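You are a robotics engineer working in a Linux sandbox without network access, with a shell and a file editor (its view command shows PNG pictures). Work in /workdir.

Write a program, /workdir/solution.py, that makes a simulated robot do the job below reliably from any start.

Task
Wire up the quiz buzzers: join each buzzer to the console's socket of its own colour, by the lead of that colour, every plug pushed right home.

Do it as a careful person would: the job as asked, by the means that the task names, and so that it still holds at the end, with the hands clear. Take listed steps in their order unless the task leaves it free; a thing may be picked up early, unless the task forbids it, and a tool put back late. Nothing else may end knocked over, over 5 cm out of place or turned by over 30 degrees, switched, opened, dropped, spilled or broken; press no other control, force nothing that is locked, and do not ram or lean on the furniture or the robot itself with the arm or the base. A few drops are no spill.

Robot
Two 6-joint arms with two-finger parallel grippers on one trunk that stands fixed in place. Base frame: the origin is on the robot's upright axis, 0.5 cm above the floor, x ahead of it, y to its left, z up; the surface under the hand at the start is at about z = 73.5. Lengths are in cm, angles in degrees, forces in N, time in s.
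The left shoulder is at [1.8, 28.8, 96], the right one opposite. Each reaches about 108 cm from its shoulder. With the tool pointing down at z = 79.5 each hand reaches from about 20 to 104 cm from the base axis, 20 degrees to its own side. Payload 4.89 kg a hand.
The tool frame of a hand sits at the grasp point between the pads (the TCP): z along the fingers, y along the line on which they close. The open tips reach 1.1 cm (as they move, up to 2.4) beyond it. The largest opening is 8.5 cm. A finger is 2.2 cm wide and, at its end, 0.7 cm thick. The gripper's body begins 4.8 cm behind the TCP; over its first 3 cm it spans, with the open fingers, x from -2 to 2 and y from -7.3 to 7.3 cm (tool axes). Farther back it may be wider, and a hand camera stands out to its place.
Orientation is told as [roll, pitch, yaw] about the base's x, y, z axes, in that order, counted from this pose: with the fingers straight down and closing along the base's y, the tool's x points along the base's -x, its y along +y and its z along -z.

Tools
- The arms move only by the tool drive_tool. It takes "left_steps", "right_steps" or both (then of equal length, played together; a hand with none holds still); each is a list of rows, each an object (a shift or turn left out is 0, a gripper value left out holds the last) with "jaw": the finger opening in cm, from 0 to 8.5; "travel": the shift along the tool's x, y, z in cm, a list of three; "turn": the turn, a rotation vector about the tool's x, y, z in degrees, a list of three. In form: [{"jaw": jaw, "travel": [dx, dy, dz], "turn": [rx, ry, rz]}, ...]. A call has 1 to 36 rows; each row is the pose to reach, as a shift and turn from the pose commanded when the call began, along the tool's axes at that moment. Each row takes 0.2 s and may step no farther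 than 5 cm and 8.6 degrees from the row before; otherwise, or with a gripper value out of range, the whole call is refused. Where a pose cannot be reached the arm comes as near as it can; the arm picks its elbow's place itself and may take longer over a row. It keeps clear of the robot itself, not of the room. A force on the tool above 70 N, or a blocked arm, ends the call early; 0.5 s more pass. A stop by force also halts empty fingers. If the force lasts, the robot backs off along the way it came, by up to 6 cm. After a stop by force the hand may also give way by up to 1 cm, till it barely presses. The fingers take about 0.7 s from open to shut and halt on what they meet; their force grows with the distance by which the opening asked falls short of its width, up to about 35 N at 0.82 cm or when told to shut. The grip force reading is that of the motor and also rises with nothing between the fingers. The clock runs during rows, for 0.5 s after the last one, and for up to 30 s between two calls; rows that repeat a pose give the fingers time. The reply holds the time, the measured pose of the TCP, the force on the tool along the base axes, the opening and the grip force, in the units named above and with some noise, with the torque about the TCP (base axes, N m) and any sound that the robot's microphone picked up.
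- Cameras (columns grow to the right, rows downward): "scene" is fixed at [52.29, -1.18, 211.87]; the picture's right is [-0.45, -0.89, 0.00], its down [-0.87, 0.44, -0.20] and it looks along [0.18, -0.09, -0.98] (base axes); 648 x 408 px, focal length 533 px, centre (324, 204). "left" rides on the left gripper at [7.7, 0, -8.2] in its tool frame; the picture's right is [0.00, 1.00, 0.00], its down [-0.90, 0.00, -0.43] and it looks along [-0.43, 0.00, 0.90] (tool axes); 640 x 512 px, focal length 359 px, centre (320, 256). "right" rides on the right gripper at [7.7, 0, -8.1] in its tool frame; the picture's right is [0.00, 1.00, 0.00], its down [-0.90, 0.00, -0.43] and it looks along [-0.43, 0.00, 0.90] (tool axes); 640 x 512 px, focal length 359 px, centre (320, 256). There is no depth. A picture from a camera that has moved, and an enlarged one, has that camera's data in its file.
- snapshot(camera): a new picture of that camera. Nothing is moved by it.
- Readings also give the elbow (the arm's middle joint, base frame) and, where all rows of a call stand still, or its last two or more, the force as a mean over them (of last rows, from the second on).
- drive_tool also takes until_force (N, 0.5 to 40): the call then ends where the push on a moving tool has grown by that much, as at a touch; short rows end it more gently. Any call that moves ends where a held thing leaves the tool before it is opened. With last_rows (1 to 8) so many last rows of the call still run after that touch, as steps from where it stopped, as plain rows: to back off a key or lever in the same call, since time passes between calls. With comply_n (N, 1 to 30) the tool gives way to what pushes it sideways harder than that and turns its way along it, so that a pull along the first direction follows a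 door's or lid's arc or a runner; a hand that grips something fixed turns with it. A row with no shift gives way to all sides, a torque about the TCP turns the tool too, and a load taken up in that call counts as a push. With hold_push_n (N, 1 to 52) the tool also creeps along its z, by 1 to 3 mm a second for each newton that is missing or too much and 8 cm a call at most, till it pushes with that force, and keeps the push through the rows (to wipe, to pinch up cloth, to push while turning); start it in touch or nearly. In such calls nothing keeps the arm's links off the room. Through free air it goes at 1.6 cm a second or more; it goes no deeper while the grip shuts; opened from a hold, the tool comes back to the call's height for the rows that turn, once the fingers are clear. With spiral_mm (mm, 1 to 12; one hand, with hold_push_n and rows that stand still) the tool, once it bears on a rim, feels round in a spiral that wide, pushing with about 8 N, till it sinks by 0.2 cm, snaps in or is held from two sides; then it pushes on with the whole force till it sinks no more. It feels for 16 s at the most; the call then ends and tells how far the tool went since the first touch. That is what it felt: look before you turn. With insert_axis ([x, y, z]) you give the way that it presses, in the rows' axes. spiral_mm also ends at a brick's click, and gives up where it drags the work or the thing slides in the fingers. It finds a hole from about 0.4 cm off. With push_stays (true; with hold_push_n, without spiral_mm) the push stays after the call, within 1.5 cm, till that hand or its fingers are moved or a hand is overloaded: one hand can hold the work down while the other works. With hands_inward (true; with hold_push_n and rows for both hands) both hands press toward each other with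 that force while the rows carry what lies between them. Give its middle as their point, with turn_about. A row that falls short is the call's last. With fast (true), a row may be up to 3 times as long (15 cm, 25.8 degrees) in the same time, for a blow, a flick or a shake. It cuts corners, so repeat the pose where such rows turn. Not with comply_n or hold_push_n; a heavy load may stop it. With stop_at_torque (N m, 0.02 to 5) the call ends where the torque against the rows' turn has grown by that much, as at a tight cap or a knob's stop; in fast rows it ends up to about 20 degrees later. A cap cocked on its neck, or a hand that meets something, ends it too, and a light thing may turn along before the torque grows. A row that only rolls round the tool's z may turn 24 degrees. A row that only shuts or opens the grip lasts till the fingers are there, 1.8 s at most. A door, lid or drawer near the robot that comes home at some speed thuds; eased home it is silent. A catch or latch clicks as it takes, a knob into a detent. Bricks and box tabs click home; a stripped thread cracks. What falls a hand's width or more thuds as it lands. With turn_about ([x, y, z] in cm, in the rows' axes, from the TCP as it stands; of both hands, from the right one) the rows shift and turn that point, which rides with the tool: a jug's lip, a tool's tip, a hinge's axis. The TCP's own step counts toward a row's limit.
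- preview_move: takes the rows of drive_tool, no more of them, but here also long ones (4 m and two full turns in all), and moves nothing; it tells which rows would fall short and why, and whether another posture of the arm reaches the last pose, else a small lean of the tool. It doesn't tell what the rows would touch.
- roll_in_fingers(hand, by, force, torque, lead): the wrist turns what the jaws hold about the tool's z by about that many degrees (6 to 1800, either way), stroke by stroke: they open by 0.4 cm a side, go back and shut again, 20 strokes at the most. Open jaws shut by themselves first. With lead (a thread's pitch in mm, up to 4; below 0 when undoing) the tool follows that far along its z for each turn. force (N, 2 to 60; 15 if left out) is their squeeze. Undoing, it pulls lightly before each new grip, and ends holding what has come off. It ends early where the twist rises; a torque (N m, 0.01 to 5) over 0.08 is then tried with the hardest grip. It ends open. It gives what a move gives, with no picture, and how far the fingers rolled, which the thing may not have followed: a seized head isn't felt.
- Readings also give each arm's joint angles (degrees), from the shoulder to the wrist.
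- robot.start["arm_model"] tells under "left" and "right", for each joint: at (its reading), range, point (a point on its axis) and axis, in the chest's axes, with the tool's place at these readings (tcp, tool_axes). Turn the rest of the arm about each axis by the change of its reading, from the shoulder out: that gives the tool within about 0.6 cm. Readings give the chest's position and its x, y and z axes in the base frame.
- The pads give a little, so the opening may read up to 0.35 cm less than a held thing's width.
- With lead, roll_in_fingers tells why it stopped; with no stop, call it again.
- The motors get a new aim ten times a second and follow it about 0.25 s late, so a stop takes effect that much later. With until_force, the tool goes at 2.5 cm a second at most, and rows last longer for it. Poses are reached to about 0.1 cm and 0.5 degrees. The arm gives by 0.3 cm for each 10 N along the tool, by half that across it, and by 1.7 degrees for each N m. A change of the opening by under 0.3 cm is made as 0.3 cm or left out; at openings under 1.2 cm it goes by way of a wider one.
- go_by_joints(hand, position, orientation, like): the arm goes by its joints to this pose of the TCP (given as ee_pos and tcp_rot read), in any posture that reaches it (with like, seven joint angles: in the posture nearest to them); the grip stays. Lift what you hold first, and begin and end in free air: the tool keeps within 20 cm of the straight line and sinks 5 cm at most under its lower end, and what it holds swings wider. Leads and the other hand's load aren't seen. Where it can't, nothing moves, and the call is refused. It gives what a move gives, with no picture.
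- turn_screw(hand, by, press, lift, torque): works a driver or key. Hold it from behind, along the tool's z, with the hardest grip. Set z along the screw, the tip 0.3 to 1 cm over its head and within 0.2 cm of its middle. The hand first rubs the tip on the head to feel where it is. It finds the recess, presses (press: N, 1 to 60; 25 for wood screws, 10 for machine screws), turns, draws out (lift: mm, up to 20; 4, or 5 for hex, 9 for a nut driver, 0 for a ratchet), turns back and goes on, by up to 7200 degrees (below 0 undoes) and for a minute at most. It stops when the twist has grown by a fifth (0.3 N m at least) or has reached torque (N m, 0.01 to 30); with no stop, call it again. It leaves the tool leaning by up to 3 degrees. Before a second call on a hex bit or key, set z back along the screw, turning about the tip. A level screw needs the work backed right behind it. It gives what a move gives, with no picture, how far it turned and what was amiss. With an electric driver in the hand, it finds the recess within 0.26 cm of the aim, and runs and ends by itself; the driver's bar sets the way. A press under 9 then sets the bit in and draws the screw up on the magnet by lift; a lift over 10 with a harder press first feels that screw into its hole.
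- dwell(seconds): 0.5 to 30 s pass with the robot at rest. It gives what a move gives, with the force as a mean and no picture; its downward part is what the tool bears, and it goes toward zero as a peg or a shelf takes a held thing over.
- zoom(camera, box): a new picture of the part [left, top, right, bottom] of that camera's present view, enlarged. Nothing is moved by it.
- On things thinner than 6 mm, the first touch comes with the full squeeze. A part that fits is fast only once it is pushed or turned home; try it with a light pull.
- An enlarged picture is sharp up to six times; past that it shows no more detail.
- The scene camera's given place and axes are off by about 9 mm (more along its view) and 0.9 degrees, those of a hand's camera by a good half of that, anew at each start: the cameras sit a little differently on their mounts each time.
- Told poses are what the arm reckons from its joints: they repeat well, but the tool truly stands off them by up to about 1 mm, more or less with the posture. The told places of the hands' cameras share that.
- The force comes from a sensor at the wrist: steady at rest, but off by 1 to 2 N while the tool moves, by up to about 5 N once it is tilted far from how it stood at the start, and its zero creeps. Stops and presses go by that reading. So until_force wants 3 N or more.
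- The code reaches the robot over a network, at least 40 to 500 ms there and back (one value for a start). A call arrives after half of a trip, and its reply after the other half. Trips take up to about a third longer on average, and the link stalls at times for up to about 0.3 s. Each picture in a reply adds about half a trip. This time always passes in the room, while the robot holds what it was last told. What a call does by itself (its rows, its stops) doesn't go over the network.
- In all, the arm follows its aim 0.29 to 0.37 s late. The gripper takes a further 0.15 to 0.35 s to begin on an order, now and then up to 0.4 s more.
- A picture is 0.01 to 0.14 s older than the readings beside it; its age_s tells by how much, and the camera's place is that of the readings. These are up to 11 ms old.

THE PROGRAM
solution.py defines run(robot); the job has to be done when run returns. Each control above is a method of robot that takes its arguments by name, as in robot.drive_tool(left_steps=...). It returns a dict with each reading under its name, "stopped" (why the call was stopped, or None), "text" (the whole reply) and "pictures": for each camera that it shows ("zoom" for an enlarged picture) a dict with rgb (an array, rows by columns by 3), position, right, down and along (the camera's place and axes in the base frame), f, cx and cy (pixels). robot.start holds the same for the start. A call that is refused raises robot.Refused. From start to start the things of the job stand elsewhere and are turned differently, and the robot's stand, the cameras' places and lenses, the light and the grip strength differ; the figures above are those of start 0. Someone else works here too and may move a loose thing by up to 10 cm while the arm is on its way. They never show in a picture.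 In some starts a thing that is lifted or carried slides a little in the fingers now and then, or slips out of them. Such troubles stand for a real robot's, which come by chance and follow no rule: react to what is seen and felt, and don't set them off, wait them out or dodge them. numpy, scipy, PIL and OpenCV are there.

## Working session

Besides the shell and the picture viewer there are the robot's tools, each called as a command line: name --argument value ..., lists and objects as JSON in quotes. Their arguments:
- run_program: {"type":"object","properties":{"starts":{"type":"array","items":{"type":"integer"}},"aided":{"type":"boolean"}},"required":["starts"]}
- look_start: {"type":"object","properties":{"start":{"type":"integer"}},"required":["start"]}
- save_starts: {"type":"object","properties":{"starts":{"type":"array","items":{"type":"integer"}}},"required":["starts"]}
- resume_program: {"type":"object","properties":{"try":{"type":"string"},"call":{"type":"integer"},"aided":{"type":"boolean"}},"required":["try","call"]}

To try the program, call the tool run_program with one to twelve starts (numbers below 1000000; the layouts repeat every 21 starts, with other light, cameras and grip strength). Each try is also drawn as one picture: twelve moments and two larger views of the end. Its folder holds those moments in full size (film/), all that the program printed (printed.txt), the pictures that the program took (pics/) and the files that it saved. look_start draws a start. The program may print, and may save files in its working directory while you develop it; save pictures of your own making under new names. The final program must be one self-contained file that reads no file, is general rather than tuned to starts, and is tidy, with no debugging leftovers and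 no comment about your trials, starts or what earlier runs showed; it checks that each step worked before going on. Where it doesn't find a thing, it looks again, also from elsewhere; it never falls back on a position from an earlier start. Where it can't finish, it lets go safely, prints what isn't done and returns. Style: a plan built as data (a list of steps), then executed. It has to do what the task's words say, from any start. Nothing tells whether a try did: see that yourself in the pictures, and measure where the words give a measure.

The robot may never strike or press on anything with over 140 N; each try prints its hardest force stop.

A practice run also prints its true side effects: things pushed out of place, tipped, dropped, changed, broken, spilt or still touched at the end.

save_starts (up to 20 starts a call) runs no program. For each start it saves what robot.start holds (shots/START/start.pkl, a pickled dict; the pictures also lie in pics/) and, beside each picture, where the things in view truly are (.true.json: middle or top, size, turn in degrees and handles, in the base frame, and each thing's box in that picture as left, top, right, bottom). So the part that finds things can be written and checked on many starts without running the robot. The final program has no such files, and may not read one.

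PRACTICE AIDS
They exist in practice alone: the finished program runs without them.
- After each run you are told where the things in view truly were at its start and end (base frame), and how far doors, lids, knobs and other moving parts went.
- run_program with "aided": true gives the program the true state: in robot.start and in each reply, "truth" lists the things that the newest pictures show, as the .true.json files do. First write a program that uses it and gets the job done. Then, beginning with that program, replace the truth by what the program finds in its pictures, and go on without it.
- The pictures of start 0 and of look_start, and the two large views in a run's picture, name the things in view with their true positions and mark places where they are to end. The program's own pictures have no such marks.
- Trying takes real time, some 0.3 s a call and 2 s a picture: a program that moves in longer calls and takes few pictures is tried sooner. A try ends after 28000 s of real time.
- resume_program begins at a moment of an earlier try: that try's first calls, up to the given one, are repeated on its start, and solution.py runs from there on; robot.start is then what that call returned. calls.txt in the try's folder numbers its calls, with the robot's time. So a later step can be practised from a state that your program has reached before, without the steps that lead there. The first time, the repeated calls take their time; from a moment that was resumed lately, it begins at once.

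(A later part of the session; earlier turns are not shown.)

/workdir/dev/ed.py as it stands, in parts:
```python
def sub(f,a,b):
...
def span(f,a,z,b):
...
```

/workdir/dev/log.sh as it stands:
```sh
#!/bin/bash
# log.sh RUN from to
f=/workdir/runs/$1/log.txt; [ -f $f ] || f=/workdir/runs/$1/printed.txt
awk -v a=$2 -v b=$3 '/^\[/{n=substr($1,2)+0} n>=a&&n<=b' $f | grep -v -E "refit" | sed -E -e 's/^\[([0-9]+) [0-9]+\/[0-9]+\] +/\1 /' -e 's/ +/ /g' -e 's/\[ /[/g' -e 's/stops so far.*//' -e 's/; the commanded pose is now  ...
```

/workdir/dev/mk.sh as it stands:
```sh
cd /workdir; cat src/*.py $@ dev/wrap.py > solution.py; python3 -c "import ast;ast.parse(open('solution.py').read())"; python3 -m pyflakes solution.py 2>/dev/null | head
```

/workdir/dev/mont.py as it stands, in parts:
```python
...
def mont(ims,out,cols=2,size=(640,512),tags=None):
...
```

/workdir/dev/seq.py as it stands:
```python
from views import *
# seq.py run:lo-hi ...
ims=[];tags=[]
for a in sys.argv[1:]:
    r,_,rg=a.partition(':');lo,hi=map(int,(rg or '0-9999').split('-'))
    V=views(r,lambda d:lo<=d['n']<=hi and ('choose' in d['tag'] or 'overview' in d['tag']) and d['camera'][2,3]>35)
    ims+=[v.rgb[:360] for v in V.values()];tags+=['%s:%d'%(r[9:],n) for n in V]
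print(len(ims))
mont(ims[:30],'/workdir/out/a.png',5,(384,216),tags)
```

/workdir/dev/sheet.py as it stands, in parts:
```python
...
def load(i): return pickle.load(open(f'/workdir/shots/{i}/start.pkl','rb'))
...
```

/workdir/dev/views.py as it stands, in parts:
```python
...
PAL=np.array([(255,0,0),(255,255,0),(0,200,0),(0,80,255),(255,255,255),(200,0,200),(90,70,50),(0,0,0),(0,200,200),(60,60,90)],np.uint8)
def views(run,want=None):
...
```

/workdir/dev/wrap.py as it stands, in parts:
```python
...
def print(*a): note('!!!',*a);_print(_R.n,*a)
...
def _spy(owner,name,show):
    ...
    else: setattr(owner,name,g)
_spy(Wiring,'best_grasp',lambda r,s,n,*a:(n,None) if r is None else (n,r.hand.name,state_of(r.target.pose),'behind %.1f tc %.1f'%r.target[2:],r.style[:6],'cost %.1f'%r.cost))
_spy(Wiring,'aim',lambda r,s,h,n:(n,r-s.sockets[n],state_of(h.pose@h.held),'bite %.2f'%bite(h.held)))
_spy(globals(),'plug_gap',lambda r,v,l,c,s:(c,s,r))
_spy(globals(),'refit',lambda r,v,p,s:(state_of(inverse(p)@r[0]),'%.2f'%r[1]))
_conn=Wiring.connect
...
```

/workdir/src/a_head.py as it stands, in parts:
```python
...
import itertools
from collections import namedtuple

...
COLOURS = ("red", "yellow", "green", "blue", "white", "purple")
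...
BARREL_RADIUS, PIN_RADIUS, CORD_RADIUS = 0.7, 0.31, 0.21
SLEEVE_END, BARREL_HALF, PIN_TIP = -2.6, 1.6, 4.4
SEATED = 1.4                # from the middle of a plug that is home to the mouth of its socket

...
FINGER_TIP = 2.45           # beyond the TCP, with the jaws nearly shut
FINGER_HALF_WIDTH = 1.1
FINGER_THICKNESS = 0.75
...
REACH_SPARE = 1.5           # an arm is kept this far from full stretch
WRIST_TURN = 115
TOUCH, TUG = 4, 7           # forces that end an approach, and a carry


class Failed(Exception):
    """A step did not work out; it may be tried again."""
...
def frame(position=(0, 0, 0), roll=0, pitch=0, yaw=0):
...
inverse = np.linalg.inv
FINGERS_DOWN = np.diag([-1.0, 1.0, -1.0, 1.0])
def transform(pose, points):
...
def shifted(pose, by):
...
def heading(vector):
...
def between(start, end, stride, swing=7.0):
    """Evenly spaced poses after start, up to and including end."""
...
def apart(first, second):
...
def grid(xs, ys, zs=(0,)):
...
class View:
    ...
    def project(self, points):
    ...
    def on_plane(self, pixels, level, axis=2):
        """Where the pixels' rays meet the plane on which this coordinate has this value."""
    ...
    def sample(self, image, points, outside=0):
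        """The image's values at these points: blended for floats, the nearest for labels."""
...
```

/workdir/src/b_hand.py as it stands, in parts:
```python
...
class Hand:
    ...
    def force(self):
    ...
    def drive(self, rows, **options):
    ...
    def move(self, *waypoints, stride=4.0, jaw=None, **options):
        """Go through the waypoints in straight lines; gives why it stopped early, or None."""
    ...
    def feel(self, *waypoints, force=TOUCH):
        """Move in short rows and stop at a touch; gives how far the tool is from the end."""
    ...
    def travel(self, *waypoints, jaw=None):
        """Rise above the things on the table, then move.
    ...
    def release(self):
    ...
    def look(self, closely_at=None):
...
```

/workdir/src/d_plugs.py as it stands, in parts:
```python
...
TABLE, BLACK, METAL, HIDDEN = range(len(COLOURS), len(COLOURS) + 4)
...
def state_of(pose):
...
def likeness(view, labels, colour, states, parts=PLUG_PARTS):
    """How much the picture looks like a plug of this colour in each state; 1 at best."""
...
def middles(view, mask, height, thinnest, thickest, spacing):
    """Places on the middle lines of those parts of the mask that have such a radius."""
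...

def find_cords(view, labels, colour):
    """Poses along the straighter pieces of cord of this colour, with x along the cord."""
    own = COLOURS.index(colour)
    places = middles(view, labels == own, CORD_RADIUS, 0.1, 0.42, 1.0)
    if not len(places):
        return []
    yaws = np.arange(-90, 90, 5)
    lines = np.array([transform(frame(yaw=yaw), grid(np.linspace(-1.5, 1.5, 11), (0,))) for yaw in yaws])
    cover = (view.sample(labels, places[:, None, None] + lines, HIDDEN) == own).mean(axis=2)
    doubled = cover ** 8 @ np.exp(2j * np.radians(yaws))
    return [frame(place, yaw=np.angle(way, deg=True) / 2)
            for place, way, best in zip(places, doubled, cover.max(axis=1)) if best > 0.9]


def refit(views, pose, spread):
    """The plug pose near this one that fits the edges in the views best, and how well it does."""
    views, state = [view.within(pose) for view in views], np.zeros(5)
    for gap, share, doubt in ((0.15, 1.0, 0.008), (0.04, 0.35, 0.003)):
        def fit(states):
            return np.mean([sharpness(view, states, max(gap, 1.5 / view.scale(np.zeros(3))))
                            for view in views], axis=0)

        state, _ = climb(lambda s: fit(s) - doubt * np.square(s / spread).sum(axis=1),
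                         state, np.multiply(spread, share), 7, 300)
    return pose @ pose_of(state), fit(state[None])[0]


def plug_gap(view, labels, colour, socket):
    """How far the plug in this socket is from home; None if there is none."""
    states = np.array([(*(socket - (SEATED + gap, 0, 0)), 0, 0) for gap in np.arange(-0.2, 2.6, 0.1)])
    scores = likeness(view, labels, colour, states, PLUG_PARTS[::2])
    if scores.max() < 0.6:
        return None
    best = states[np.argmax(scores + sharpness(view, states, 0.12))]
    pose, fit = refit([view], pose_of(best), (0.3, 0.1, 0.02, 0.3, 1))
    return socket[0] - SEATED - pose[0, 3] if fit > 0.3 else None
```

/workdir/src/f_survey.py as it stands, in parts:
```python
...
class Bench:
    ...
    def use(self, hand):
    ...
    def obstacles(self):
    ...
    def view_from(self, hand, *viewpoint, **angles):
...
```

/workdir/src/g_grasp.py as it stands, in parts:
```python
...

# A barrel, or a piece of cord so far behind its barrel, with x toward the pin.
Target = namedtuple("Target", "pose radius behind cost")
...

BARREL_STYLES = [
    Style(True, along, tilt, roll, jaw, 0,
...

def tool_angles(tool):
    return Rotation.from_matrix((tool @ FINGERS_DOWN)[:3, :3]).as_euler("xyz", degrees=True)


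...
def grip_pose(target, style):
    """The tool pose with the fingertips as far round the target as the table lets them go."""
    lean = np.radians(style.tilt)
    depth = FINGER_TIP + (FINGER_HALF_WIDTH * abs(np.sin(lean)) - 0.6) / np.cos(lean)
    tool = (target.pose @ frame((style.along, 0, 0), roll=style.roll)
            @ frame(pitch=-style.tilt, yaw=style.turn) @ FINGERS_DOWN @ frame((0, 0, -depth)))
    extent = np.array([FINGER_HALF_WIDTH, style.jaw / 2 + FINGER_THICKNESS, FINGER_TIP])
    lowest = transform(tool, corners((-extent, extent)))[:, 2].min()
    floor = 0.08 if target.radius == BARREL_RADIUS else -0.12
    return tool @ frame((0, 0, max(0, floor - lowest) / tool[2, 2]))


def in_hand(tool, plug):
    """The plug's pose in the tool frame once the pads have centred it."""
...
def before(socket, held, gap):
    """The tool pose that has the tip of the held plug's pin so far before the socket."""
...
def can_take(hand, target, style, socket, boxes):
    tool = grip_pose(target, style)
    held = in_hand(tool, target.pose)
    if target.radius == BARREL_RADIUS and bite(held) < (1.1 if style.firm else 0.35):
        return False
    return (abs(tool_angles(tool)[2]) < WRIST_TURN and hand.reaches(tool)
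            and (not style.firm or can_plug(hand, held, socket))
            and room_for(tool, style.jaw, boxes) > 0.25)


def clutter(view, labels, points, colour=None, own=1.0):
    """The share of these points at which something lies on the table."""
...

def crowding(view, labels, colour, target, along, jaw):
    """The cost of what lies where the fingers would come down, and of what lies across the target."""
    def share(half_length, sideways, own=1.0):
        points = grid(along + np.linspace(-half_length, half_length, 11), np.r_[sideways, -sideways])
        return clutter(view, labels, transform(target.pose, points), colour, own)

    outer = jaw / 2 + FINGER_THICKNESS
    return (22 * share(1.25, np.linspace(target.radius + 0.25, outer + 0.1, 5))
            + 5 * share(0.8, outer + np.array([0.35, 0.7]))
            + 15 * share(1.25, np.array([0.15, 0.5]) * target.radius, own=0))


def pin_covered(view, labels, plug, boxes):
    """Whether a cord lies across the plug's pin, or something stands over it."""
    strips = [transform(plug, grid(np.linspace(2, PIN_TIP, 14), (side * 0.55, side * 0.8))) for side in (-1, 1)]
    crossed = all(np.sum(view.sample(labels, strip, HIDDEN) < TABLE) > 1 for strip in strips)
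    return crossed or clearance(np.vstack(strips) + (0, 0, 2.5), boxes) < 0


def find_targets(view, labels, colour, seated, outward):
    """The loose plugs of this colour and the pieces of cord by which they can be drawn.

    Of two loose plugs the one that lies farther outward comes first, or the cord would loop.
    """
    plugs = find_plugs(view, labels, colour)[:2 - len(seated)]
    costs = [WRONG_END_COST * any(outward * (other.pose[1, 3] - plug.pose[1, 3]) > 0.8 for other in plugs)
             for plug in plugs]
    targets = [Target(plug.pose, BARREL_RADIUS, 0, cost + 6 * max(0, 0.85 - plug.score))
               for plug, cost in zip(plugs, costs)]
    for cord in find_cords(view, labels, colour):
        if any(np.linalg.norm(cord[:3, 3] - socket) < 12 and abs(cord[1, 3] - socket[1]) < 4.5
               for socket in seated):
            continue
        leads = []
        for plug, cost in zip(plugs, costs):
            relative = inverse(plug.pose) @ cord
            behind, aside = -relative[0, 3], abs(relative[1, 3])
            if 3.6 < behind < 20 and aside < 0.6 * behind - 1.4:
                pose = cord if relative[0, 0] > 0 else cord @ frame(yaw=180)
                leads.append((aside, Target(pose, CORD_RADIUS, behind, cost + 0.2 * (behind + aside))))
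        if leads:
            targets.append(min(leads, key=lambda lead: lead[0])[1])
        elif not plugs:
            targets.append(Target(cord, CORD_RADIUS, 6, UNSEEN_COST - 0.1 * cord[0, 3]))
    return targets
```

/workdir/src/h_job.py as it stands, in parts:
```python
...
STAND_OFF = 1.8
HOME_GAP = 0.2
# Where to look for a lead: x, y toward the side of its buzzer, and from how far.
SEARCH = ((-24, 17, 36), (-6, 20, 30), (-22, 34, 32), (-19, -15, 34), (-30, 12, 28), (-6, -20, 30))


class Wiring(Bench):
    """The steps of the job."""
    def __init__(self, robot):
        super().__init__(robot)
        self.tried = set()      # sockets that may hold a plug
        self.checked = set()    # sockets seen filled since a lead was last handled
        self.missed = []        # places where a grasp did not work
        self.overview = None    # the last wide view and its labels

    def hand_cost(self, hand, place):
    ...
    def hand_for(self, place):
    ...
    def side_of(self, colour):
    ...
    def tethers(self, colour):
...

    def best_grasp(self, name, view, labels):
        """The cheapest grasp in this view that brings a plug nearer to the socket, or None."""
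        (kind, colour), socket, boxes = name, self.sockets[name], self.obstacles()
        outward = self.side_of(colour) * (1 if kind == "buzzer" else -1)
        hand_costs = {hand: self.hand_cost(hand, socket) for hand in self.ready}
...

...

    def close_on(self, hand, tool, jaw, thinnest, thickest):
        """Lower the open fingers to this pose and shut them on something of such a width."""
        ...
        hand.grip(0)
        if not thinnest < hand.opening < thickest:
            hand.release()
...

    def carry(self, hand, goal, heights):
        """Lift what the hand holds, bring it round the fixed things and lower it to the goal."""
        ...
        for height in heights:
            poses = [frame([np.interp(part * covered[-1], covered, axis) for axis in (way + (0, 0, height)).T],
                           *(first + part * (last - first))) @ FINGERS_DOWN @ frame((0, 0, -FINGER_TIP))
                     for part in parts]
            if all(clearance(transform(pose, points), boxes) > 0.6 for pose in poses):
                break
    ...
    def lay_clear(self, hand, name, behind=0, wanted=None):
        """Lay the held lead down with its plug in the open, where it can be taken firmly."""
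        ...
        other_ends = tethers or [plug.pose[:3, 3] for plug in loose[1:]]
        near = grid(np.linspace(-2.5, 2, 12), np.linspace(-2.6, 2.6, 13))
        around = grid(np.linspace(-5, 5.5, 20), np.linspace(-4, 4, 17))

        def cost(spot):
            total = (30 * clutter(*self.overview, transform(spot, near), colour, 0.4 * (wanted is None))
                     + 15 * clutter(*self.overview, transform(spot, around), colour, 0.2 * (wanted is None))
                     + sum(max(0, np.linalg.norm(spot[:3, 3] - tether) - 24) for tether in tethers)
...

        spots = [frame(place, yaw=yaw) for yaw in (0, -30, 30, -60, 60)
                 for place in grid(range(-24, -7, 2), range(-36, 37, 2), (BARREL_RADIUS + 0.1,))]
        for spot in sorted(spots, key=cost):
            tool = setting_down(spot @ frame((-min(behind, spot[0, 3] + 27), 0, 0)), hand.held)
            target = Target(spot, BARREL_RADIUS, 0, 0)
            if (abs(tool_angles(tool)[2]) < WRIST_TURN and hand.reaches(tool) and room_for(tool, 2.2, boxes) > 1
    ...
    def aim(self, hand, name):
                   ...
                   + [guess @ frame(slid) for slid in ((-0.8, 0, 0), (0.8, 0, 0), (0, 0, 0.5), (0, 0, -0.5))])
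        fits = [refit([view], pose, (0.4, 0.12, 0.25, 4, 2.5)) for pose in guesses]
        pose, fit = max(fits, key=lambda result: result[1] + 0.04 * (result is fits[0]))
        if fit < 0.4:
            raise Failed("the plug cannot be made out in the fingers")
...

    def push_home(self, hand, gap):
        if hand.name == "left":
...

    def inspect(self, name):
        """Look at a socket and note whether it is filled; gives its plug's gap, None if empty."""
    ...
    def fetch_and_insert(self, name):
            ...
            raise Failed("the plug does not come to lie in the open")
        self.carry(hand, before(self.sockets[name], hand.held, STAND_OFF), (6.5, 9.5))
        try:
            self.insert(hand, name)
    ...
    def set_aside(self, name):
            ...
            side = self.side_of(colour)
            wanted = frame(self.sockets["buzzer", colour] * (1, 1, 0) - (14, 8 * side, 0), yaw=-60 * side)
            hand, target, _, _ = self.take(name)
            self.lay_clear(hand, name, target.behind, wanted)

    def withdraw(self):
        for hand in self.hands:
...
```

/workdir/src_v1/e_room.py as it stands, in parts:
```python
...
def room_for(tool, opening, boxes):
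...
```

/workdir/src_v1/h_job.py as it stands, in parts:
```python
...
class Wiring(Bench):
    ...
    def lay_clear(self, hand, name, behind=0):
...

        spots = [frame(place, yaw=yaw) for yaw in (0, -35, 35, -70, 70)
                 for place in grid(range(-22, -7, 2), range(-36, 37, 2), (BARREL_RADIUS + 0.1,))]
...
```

View /workdir/out/a.png

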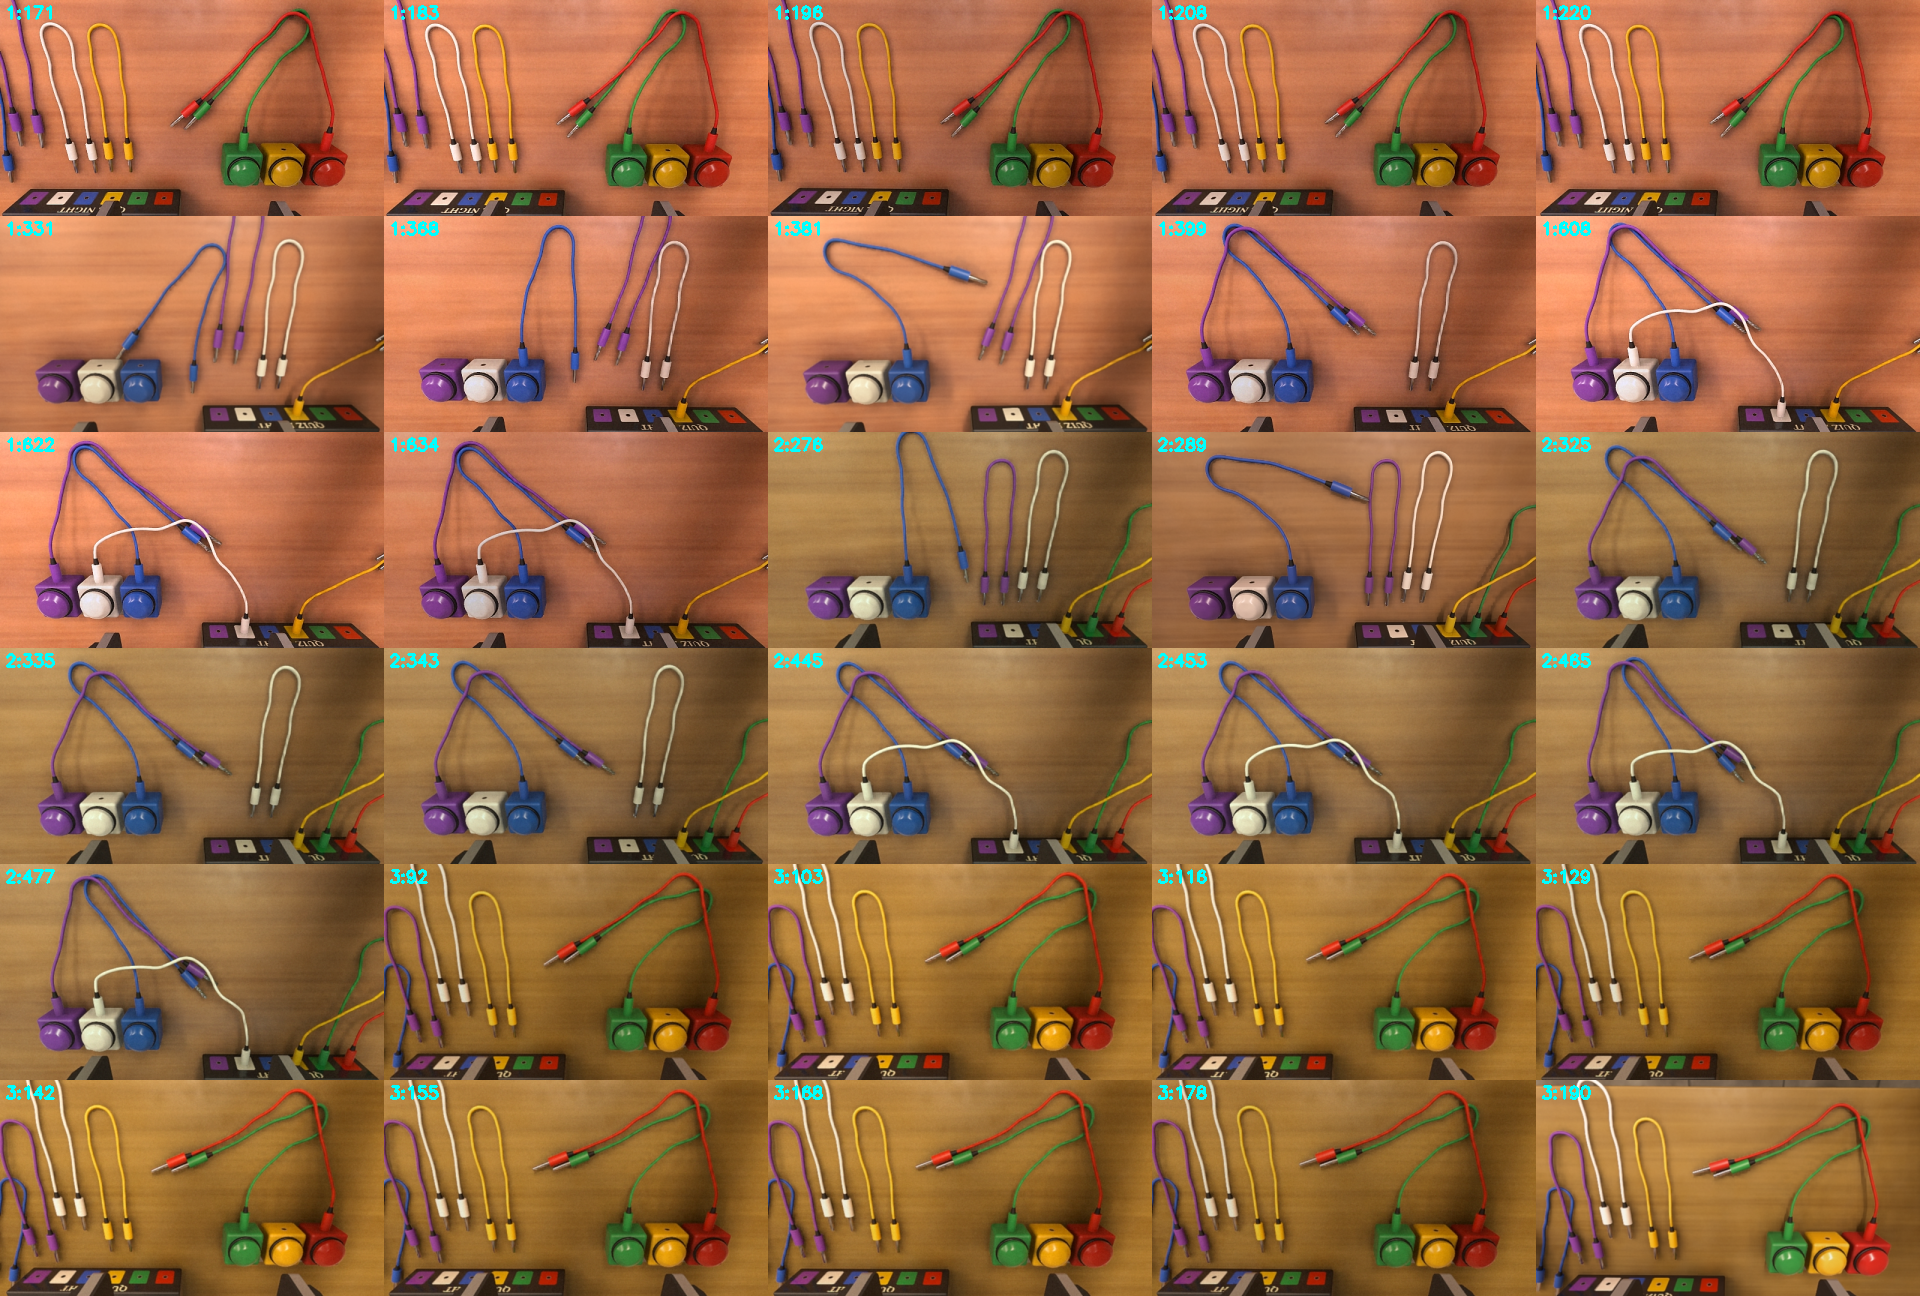

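```bash
cd /workdir/dev && python3 seq.py 010_start3:205-262 010_start3:380-500 010_start0:244-480 010_start4:190-400; ./log.sh 010_start3 222 250 200 | grep -v look
```

```text
29
222 best_grasp (console, green) left [-23.49 33.53 0.21 0. -68.83] behind 6.0 tc 8.3 (False, 0, 0, 0, 1.7, 0) cost 13.4
223 r 13 [-35.83 -31.07 31.43] [-0. -0.1 9. ] F [2.4 -0.7 -0.2] w 8.52 
224 l 12 [-6.48 21.52 22.41] [0.2 -0.1 -0.1] F [-0. 0.2 -0.1] w 8.52 
225 best_grasp (console, green) None
226 l 4 [-15.73 34.17 24.37] [-0. -0.2 -0.1] F [0.4 -0.4 -0.3] w 8.52 
227 best_grasp (console, green) left [-21.19 29.43 0.21 0. -46.36] behind 11.4 tc 3.1 (False, 0, 0, 0, 1.7, 0) cost 8.1
228 l 3 [-15.74 29.54 14.26] [0. 0.3 0.2] F [0.4 -0.3 -0.3] w 8.52 
229 best_grasp (console, green) right [-22.88 21.41 0.21 0. -69.98] behind 4.5 tc 0.9 (False, 0, 0, 0, 1.7, 0) cost 8.0
230 l 10 [-47.26 40.09 31.31] [0. -0.1 9.1] F [0.3 0.2 0.4] w 8.52 
231 r 15 [-18.29 20.8 14.67] [0. 0.1 0.3] F [2.2 -0.5 0.6] w 8.52 
232 best_grasp (console, green) right [-23.49 23.21 0.21 0. -65.62] behind 6.4 tc 1.3 (False, 0, 0, 0, 1.7, 0) cost 8.4
233 r 12 [-23.48 23.23 7.32] [-0.1 0. -65.8] F [1.3 0.4 -0.2] w 1.68 
234 r 11 {until: 4} [-23.48 23.23 2.79] [-0.1 0. -65.8] F [2.2 -0.2 1.9] w 1.73 stopped in row 11 : FORCE
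235 r 1 [-23.48 23.23 2.78] [-0.1 0. -65.8] F [2.1 0.1 0.9] w 2.71 
236 r 1 [-23.48 23.23 2.79] [-0.1 0. -65.8] F [2.2 0.2 0.8] w 1.73 
237 r 1 {until: 4} [-23.47 23.23 2.76] [-0.1 0. -65.8] F [2. -0.4 1.9] w 1.73 stopped in row 1 : FORCE
238 r 1 [-23.46 23.24 2.82] [-0.1 0. -65.8] F [2.5 0.1 1.8] w 0.29 
239 r 15 {until: 7} [-27.05 9.96 3.77] [0.2 0. 0.1] F [2.6 -0.2 -0.2] w 0.29 
240 r 2 {until: 4} [-27.05 9.96 3.59] [0.2 0. -0. ] F [1.2 -0. 0. ] w 0.29 
241 r 1 [-27.05 9.96 3.58] [0.2 0. -0. ] F [1.5 -0.3 0.6] w 1.27 
242 r 3 {until: 7} [-27.09 9.93 12.49] [0.2 0. -0. ] F [2.1 -0.2 0.4] w 1.27 
243 r 5 {until: 7} [-19.29 15.73 28.74] [0.3 0. -0. ] F [2.6 -0.8 0.1] w 8.52 
244 best_grasp (console, green) right [-20.12 9.52 0.7 0. -37.06] behind 0.0 tc 0.0 (True, -0.3, 18, 0, 2.2, 0) cost 0.3
245 r 4 [-14.7 9.5 14.82] [-0.4 0. 0.1] F [2.1 0.2 0.5] w 8.52 
246 best_grasp (console, green) right [-20.16 9.57 0.7 0. -37.31] behind 0.0 tc 0.0 (True, -0.3, 18, 0, 2.2, 0) cost 0.2
247 r 8 [-22.18 11.08 7.48] [0. -18.3 -37.2] F [1.6 -0.1 0.9] w 2.23 
249 r 10 {until: 4} [-20.88 10.1 2.77] [0. -17.7 -37.7] F [1.6 -0. 1.5] w 2.23 
250 r 1 [-20.88 10.1 2.78] [0.1 -17.7 -37.7] F [1.5 0. 1.3] w 1.44 
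```

View /workdir/out/a.png

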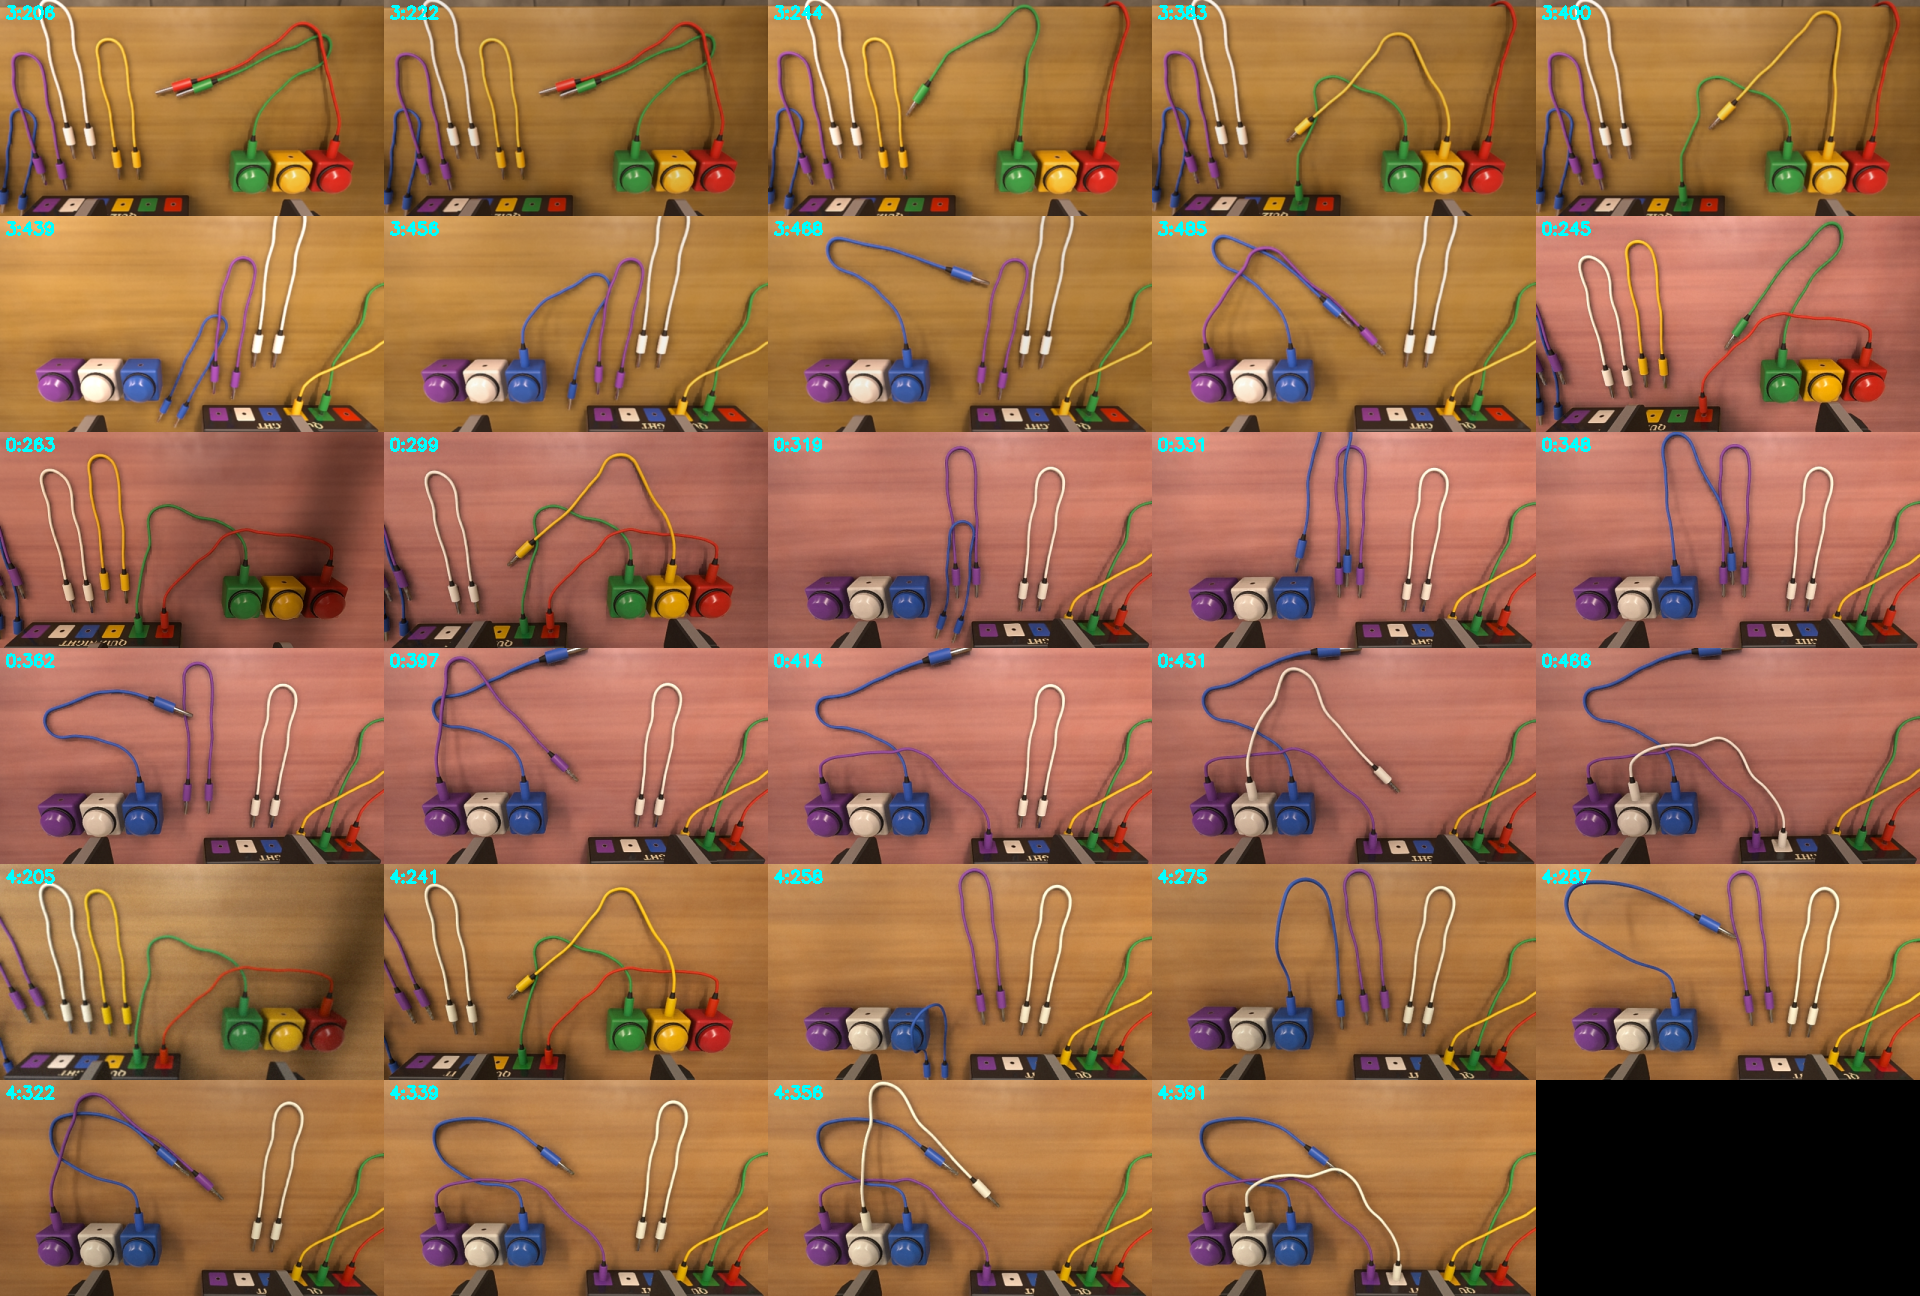

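```bash
cd /workdir/dev && python3 - <<'EOF'
from ed import *
span('src/d_plugs.py','def find_cords(','def refit(','''def trace_cord(view, labels, colour, plug, length):
    """Poses a cm apart along the cord behind this plug, with x toward it, as far as it is seen."""
    worth = np.array([1 if name == colour else -0.2 for name in COLOURS] + [-1.2, -0.6, -0.6, -0.4])
    turns = np.arange(-36, 37, 4)
    steps = np.array([frame(yaw=turn) @ frame((-1, 0, 0)) for turn in turns])
    probes = grid((0, 0.33, 0.67), (-0.12, 0, 0.12))
    start = view.on_plane(view.project(transform(plug, (SLEEVE_END, 0, 0))), CORD_RADIUS)
    paths, scores = frame(start, yaw=heading(plug[:3, 0]))[None, None], np.zeros(1)
    best_path, best_score = paths[0], 0
    for _ in range(length):
        ends = (paths[:, -1:] @ steps).reshape(-1, 4, 4)
        seen = view.sample(labels, probes @ ends[:, :3, :3].transpose(0, 2, 1) + ends[:, None, :3, 3], HIDDEN)
        scores = (scores[:, None] - (turns / 50) ** 2).ravel() + worth[seen].mean(axis=1)
        kept = np.argsort(-scores)[:150]
        paths, scores = np.concatenate([paths[kept // len(turns)], ends[kept, None]], axis=1), scores[kept]
        if scores[0] < best_score - 3:
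            break
        if scores[0] > best_score:
            best_path, best_score = paths[0], scores[0]
    places = best_path[:, :3, 3]
    return [frame((ahead + 2 * place + after) / 4, yaw=heading(ahead - after))
            for ahead, place, after in zip(places, places[1:], places[2:])]


''')
sub('src/a_head.py','SEATED = 1.4 ','CORD_LENGTH = 35\nSEATED = 1.4 ')

span('src/g_grasp.py','# A barrel, or a piece','def tool_angles','''# A plug, or a piece of cord so far behind the middle of its barrel, with x toward the pin.
Target = namedtuple("Target", "pose behind cost")
# A way to take a target: where along it, the radius that it has there, and how the hand stands.
# Only a firm one will do to push the plug home; the others bring it out into the open.
Style = namedtuple("Style", "firm along radius aside jaw tilt roll turn cost")
Grasp = namedtuple("Grasp", "hand target style cost")
UNSEEN_COST = 6             # of a cord whose plug is not in view
WRONG_END_COST = 9

PLUG_STYLES = [
    Style(True, along, BARREL_RADIUS, 0, jaw, tilt, roll, 0,
          0.5 * abs(along + 0.3) + 0.04 * abs(tilt - 18) + 0.1 * abs(roll) + 2.2 - jaw)
    for along, tilt, roll, jaw in itertools.product(
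        (-0.3, 0.15, -0.7), (18, 24, 12, 30), (0, -7, 7), (2.2, 1.9))
] + [
    Style(False, along, BARREL_RADIUS, 0, 1.9, tilt, roll, turn,
          4 + 0.4 * abs(along + 0.3) + 0.03 * abs(tilt - 10) + 0.1 * abs(roll) + turn / 360)
    for along, tilt, roll, turn in itertools.product(
        (-0.3, -1.0, -1.6, 0.5, 1.3), (10, 0, 20, 30, -10), (0, -8, 8, -14, 14), (0, 180))
] + [
    Style(False, along, radius, aside, 1.4, tilt, 0, turn, 5 + abs(aside) + 0.05 * tilt + turn / 360)
    for (along, radius), aside, tilt, turn in itertools.product(
        ((3.0, PIN_RADIUS), (-3.0, 0.37)), (0, -0.25, 0.25), (0, 10), (0, 180))
]
CORD_STYLES = [
    Style(False, 0, CORD_RADIUS, aside, jaw, tilt, 0, turn, 6.2 + 0.08 * tilt + abs(aside) - jaw)
    for (jaw, aside), tilt, turn in itertools.product(
        ((1.7, 0), (1.25, 0), (1.25, -0.3), (1.25, 0.3)), (0, 8, 16), (0, 180))
]


''')
sub('src/g_grasp.py','frame((style.along, 0, 0), roll=style.roll)','frame((style.along, style.aside, 0), roll=style.roll)')
sub('src/g_grasp.py','floor = 0.08 if target.radius == BARREL_RADIUS else -0.12','floor = -0.12 if target.behind else 0.08')
sub('src/g_grasp.py','if target.radius == BARREL_RADIUS and bite','if style.radius == BARREL_RADIUS and bite')
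span('src/g_grasp.py','def crowding(','def pin_covered','''def crowding(view, labels, barrels, colour, target, along, radius, aside, jaw):
    """The cost of what lies between and under the fingers, and of what lies across the target."""
    def patch(half_length, sideways):
        return transform(target.pose, grid(along + np.linspace(-half_length, half_length, 11), sideways))

    outer, cost = jaw / 2 + FINGER_THICKNESS, 0
    for side in (-1, 1):
        swept = np.linspace(side * (radius + 0.25), aside + side * (outer + 0.1), 5)
        cost += 11 * clutter(view, labels, patch(1.25, swept))
        cost += 2.5 * clutter(view, labels, patch(0.8, aside + side * (outer + np.array([0.35, 0.7]))))
    across = view.sample(labels, patch(1.25, np.linspace(-0.5, 0.5, 4) * radius), HIDDEN)
    cost += 15 * np.mean((across < TABLE) & (across != COLOURS.index(colour)))
    x, y, _ = np.abs(transform(inverse(target.pose), barrels) - (along, aside, 0)).T
    return cost + 8 * np.any((x < FINGER_HALF_WIDTH + 0.35) & (y > jaw / 2 - 0.3) & (y < outer + 0.3))


''')
span('src/g_grasp.py','''    costs = [WRONG_END''',None,'''    targets = []
    for plug in plugs:
        cost = WRONG_END_COST * any(outward * (other.pose[1, 3] - plug.pose[1, 3]) > 0.8 for other in plugs)
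        targets.append(Target(plug.pose, 0, cost + 6 * max(0, 0.85 - plug.score)))
        for length, pose in enumerate(trace_cord(view, labels, colour, plug.pose, 16)[1:], 2):
            targets.append(Target(pose, length - SLEEVE_END, cost + 0.5 + 0.2 * length))
    for socket in [] if plugs else seated:
        cord = trace_cord(view, labels, colour, frame(socket - (SEATED, 0, 0)), CORD_LENGTH - 2)
        for length, pose in enumerate(cord[17:], 18):
            behind = CORD_LENGTH - length - SLEEVE_END
            targets.append(Target(pose @ frame(yaw=180), behind, UNSEEN_COST + 0.1 * behind))
    return targets


''')

span('src/h_job.py','    def best_grasp(','    def close_on(','''    def best_grasp(self, name, view, labels, aimed=None):
        """The cheapest grasp in this view that brings a plug nearer to the socket, or None."""
        (kind, colour), socket, boxes = name, self.sockets[name], self.obstacles()
        outward = self.side_of(colour) * (1 if kind == "buzzer" else -1)
        barrels = np.vstack([middles(view, labels == lead, BARREL_RADIUS, 0.5, 1.6, 0.3) for lead in range(TABLE)])
        hand_costs = {hand: self.hand_cost(hand, socket) + bool(aimed and hand is not aimed.hand)
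                      for hand in self.ready}
        grasps = []
        for target in find_targets(view, labels, colour, self.tethers(colour), outward):
            crowd = functools.cache(functools.partial(crowding, view, labels, barrels, colour, target))
            detour = 0.1 * min(apart(target.pose, aimed.target.pose), 10) if aimed else 0
            for style in CORD_STYLES if target.behind else PLUG_STYLES:
                place = transform(target.pose, (style.along, 0, 0))
                misses = sum(np.linalg.norm((place - missed)[:2]) < 1.3 for missed in self.missed)
                cost = (target.cost + style.cost + detour + 3 * misses
                        + crowd(style.along, style.radius, style.aside, style.jaw))
                grasps += [Grasp(hand, target, style, cost + hand_costs[hand]) for hand in self.ready]
        return next((grasp for grasp in sorted(grasps, key=lambda grasp: grasp.cost)
                     if can_take(grasp.hand, grasp.target, grasp.style, socket, boxes)), None)

    def choose_grasp(self, name):
        """Look for the lead, then look at the chosen place from close above."""
        found = []
        for attempt, (x, y, distance) in enumerate(SEARCH):
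            place = np.array([x, self.side_of(name[1]) * y, 0])
            hand = self.hand_for(place if attempt else self.sockets[name])
            view = self.view_from(hand, place, distance, above=24)
            labels = self.labels(view, self.obstacles())
            if not attempt:
                self.overview = view, labels
            found += filter(None, [self.best_grasp(name, view, labels)])
            if found and found[-1].target.cost < UNSEEN_COST - 1 + 2.5 * attempt:
                break
        grasp = min(found, key=lambda grasp: grasp.cost, default=None)
        for tolerance in (4.5, 6, 9):
            if grasp is None:
                break
            aimed, (x, y, _) = grasp, grasp.target.pose[:3, 3]
            view = self.view_from(aimed.hand, (min(x, -3), y, 0), 22, above=21)
            labels = self.labels(view, self.obstacles())
            grasp = self.best_grasp(name, view, labels, aimed)
            if grasp and grasp.hand is aimed.hand and apart(grasp.target.pose, aimed.target.pose) < tolerance:
                return grasp, view, labels
        if found:
            self.missed.append(aimed.target.pose[:3, 3])
        raise Failed("no plug was found that can be taken")

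    def take(self, name):
        """Close the fingers on the lead, as near to the plug for this socket as there is room."""
        grasp, top_view, top_labels = self.choose_grasp(name)
        hand, target, style, _ = grasp
        boxes, tool = self.obstacles(), grip_pose(target, style)
        hand.travel(tool @ frame((0, 0, -11)), tool @ frame((0, 0, -5.5)), jaw=style.jaw)
        self.missed.append(transform(target.pose, (style.along, 0, 0)))
        if not target.behind:
            view = hand.look()
            seen = target._replace(pose=triangulate(top_view, view, target.pose))
            if likeness(view, self.labels(view, boxes), name[1], state_of(seen.pose)[None])[0] < 0.4:
                raise Failed("the plug is no longer where it was")
            if room_for(grip_pose(seen, style), style.jaw, boxes) > 0.1:
                target, tool = seen, grip_pose(seen, style)
        self.close_on(hand, tool, style.jaw, 2 * style.radius)
        hand.held = in_hand(hand.pose, target.pose)
        if not target.behind and pin_covered(top_view, top_labels, target.pose, boxes):
            drawn = shifted(hand.pose, (0, 0, 0.5) - 3.5 * target.pose[:3, 0] * (1, 1, 0))
            if all(room_for(pose, 1.4, boxes) > 0.25 for pose in between(hand.pose, drawn, 1)):
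                hand.feel(drawn, force=TUG)
        return grasp

''')
sub('src/h_job.py','def close_on(self, hand, tool, jaw, thinnest, thickest):','def close_on(self, hand, tool, jaw, width):')
sub('src/h_job.py','if not thinnest < hand.opening < thickest:','if not -0.35 < hand.opening - width < 0.14:')
sub('src/d_plugs.py','def plug_gap(','''def triangulate(top_view, side_view, pose):
    """The pose of a plug that seems to lie here in the top view, though it may rest on cords."""
    guesses = [shifted(pose, top_view.on_plane(top_view.project(pose[:3, 3]), height) - pose[:3, 3])
               @ frame(pitch=pitch)
               for height, pitch in [(BARREL_RADIUS, 0), *itertools.product((1.5, 2.3, 3.1), (0, 18))]]
    return best_fit([top_view, side_view], guesses, (0.25, 0.15, 0.25, 5, 2))[0]


def best_fit(views, guesses, spread):
    """Like refit, from several guesses, of which the first is the likeliest."""
    fits = [refit(views, pose, spread) for pose in guesses]
    return max(fits, key=lambda result: result[1] + 0.04 * (result is fits[0]))


def plug_gap(''')
sub('src/h_job.py','''        fits = [refit([view], pose, (0.4, 0.12, 0.25, 4, 2.5)) for pose in guesses]
        pose, fit = max(fits, key=lambda result: result[1] + 0.04 * (result is fits[0]))
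''','''        pose, fit = best_fit([view], guesses, (0.4, 0.12, 0.25, 4, 2.5))
''')
span('src/h_job.py','    def push_home(','    def inspect(','''    def push_home(self, hand, gap=None):
        """Push the plug in by this gap, or as hard as the hand may; then ease off and let go."""
        if gap is None:
            hand.drive([{}] * 12, hold_push_n=52, insert_axis=hand.pose[0, :3].tolist())
        else:
            hand.move(shifted(hand.pose, (gap + 1.3, 0, 0)), stride=0.13, until_force=40)
        hand.move(shifted(hand.pose, (ARM_GIVE * min(hand.force[0], 0), 0, 0)), stride=0.3)
        hand.release()

    def push_again(self, name, gap):
        """Take a plug that sticks part way in its socket, and push it home.

        If the fingers slide along the barrel, every third try pushes it from behind.
        """
        socket = self.sockets[name]
        hand = self.use(self.hand_for(socket))
        self.pushes[name] += 1
        style = PLUG_STYLES[0] if self.pushes[name] % 3 else Style(False, -3.0, 0.39, 0, 2.0, 8, 0, 0, 0)
        plug = Target(frame(socket - (SEATED + gap, 0, 0)), 0, 0)
        tool = grip_pose(plug, style) @ frame((0, 0, 0.3))
        hand.travel(tool @ frame((0, 0, -8)), tool @ frame((0, 0, -5)), jaw=style.jaw)
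        self.close_on(hand, tool, style.jaw, 2 * style.radius)
        self.push_home(hand)

''')
sub('src/h_job.py','''        self.overview = None ''','''        self.pushes = Counter()
        self.overview = None ''')
sub('src/h_job.py','# places where a grasp did not work','# places where the lead was taken, so far in vain')
sub('src/a_head.py','import namedtuple','import Counter, namedtuple')
sub('src/a_head.py','WRIST_TURN = 115\n','WRIST_TURN = 115\nARM_GIVE = 0.017            # cm for each newton\n')
s=open('/workdir/src/h_job.py').read().replace('BARREL_STYLES','PLUG_STYLES').replace('Target(spot, BARREL_RADIUS, 0, 0)','Target(spot, 0, 0)');open('/workdir/src/h_job.py','w').write(s)
sub('src/h_job.py','''        near = grid(np.linspace(-2.5, 2, 12), np.linspace(-2.6, 2.6, 13))
''','''        near = grid(np.linspace(-2.5, 2, 12), np.linspace(-2.6, 2.6, 13))
        ahead = grid(np.linspace(2, 6.5, 20), (-0.5, 0, 0.5))
''')
sub('src/h_job.py','''                     + 15 * clutter''','''                     + 30 * clutter(*self.overview, transform(spot, ahead), colour, 0)
                     + 15 * clutter''')
sub('src/h_job.py','spot[0, 3] + 27','spot[0, 3] + 25')
sub('src/h_job.py','for yaw in (0, -30, 30, -60, 60)','for yaw in (0, -35, 35, -70, 70)')
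sub('src/h_job.py','(14, 8 * side, 0), yaw=-60 * side','(14, 5 * side, 0), yaw=-70 * side')
sub('src/h_job.py','''        self.carry(hand, before(self.sockets[name], hand.held, STAND_OFF), (6.5, 9.5))
''','''        goal = before(self.sockets[name], hand.held, STAND_OFF)
        trailing = not self.tethers(name[1]) and abs(goal[1, 3] - hand.pose[1, 3]) > 13
        self.carry(hand, goal, (OVER_THE_LEADS,) if trailing else (6.5, 9.5))
''')
sub('src/h_job.py','''            poses = [frame([np.interp(part * covered[-1], covered, axis) for axis in (way + (0, 0, height)).T],
                           *(first + part * (last - first))) @ FINGERS_DOWN @ frame((0, 0, -FINGER_TIP))
                     for part in parts]
''','''            places = np.stack([np.interp(parts * covered[-1], covered, axis) for axis in way.T], axis=1)
            places[:, 2] = np.minimum(height, 9.5 + SLOPE * (1 - parts) * covered[-1])
            poses = [frame(place, *(first + part * (last - first))) @ FINGERS_DOWN @ frame((0, 0, -FINGER_TIP))
                     for part, place in zip(parts, places)]
''')
sub('src/h_job.py','HOME_GAP = 0.2\n','HOME_GAP = 0.2\nOVER_THE_LEADS = 18         # a plug carried this high keeps its cord from sweeping the table\nSLOPE = 1\n')
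sub('src/h_job.py','''            self.lay_clear(hand, name, target.behind, wanted)
''','''            self.lay_clear(hand, name, target.behind, wanted)
            self.missed.clear()
''')
sub('dev/wrap.py',"%r.target[2:],r.style[:6]","%r.target[1:],r.style[:8]")
sub('dev/wrap.py',"_spy(globals(),'refit',lambda r,v,p,s:(state_of(inverse(p)@r[0]),'%.2f'%r[1]))","_spy(globals(),'best_fit',lambda r,v,p,s:(state_of(inverse(p[0])@r[0]),'%.2f'%r[1]))")
EOF
cat > t7.py <<'EOF'
from views import *
import time
# t7.py run:n:kind:colour ...
ims=[];tags=[]
for a in sys.argv[1:]:
    run,n,kind,colour=a.split(':');n=int(n);name=({'b':'buzzer','c':'console'}[kind],colour)
    v=views(run,lambda d:d['n']==n)[n]
    class R: start=pickle.load(open('/workdir/shots/%d/start.pkl'%(int(run[9:])%21),'rb'))
    b=Wiring(R);b.sockets=v.sockets;b.filled=v.filled;b.ready=b.hands
    for h in b.hands:h.bench=v.bench
    t=time.time();L=b.labels(v,b.obstacles());r=b.best_grasp(name,v,L)
    if r: print(a,r.hand.name,state_of(r.target.pose),r.target[1:],r.style[:8],'%.1f'%r.cost,'%.1fs'%(time.time()-t))
    im=(PAL[L]//2+v.rgb//2)
    for tg in find_targets(v,L,colour,b.tethers(colour),b.side_of(colour)):
        p=v.project(transform(tg.pose,[(0,0,0),(0,1,0)])).round().astype(int);cv2.line(im,tuple(p[0]),tuple(p[1]),(255,128,255))
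    if r:
        for s in(-1,1): cv2.polylines(im,[v.project(transform(grip_pose(r.target,r.style),[(x,s*(r.style.jaw/2+y),FINGER_TIP) for x,y in((-1.1,0),(1.1,0),(1.1,.75),(-1.1,.75))])).round().astype(np.int32)],True,(0,255,255))
    ims.append(im[:360]);tags.append(a[9:])
mont(ims,'/workdir/out/a.png',3,(640,360),tags)
EOF
python3 t7.py 010_start1:79:c:red 010_start1:81:c:red 010_start1:210:c:green 010_start3:94:c:red 010_start2:327:c:purple 010_start2:465:c:blue 010_start1:608:c:purple 010_start0:348:c:blue 010_start0:26:b:green
```

```text
010_start1:79:c:red left [-19.1   19.99   0.21   0.   -44.06] (4.6, 0.9) (False, 0, 0.21, 0, 1.7, 0, 0, 0) 8.5 0.1s
010_start1:81:c:red left [-19.19  20.07   0.21   0.   -47.66] (4.6, 0.9) (False, 0, 0.21, 0, 1.7, 0, 0, 0) 8.4 0.1s
010_start1:210:c:green left [-17.98  21.28   0.21   0.   -40.51] (4.6, 0.9) (False, 0, 0.21, 0, 1.7, 0, 0, 0) 8.6 0.1s
010_start3:94:c:red left [-19.92  15.52   0.7    0.   -58.56] (0, 0) (True, -0.3, 0.7, 0, 2.2, 18, 0, 0) 3.3 0.1s
010_start2:465:c:blue left [-15.14 -17.29   0.7   -0.    41.43] (0, 0) (False, 3.0, 0.31, -0.25, 1.4, 0, 0, 0) 6.6 0.1s
010_start1:608:c:purple left [-25.15 -25.31   0.21  -0.    50.  ] (9.6, 6.96) (False, 0, 0.21, 0, 1.7, 0, 0, 0) 13.8 0.1s
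010_start0:348:c:blue right [-12.68 -16.48   0.7   -0.     2.96] (0, 0) (True, -0.7, 0.7, 0, 1.9, 18, 0, 0) 6.5 0.1s
010_start0:26:b:green left [-12.83  19.86   0.21   0.    -0.72] (4.6, 0.9) (False, 0, 0.21, 0, 1.7, 0, 0, 0) 5.3 0.2s
```

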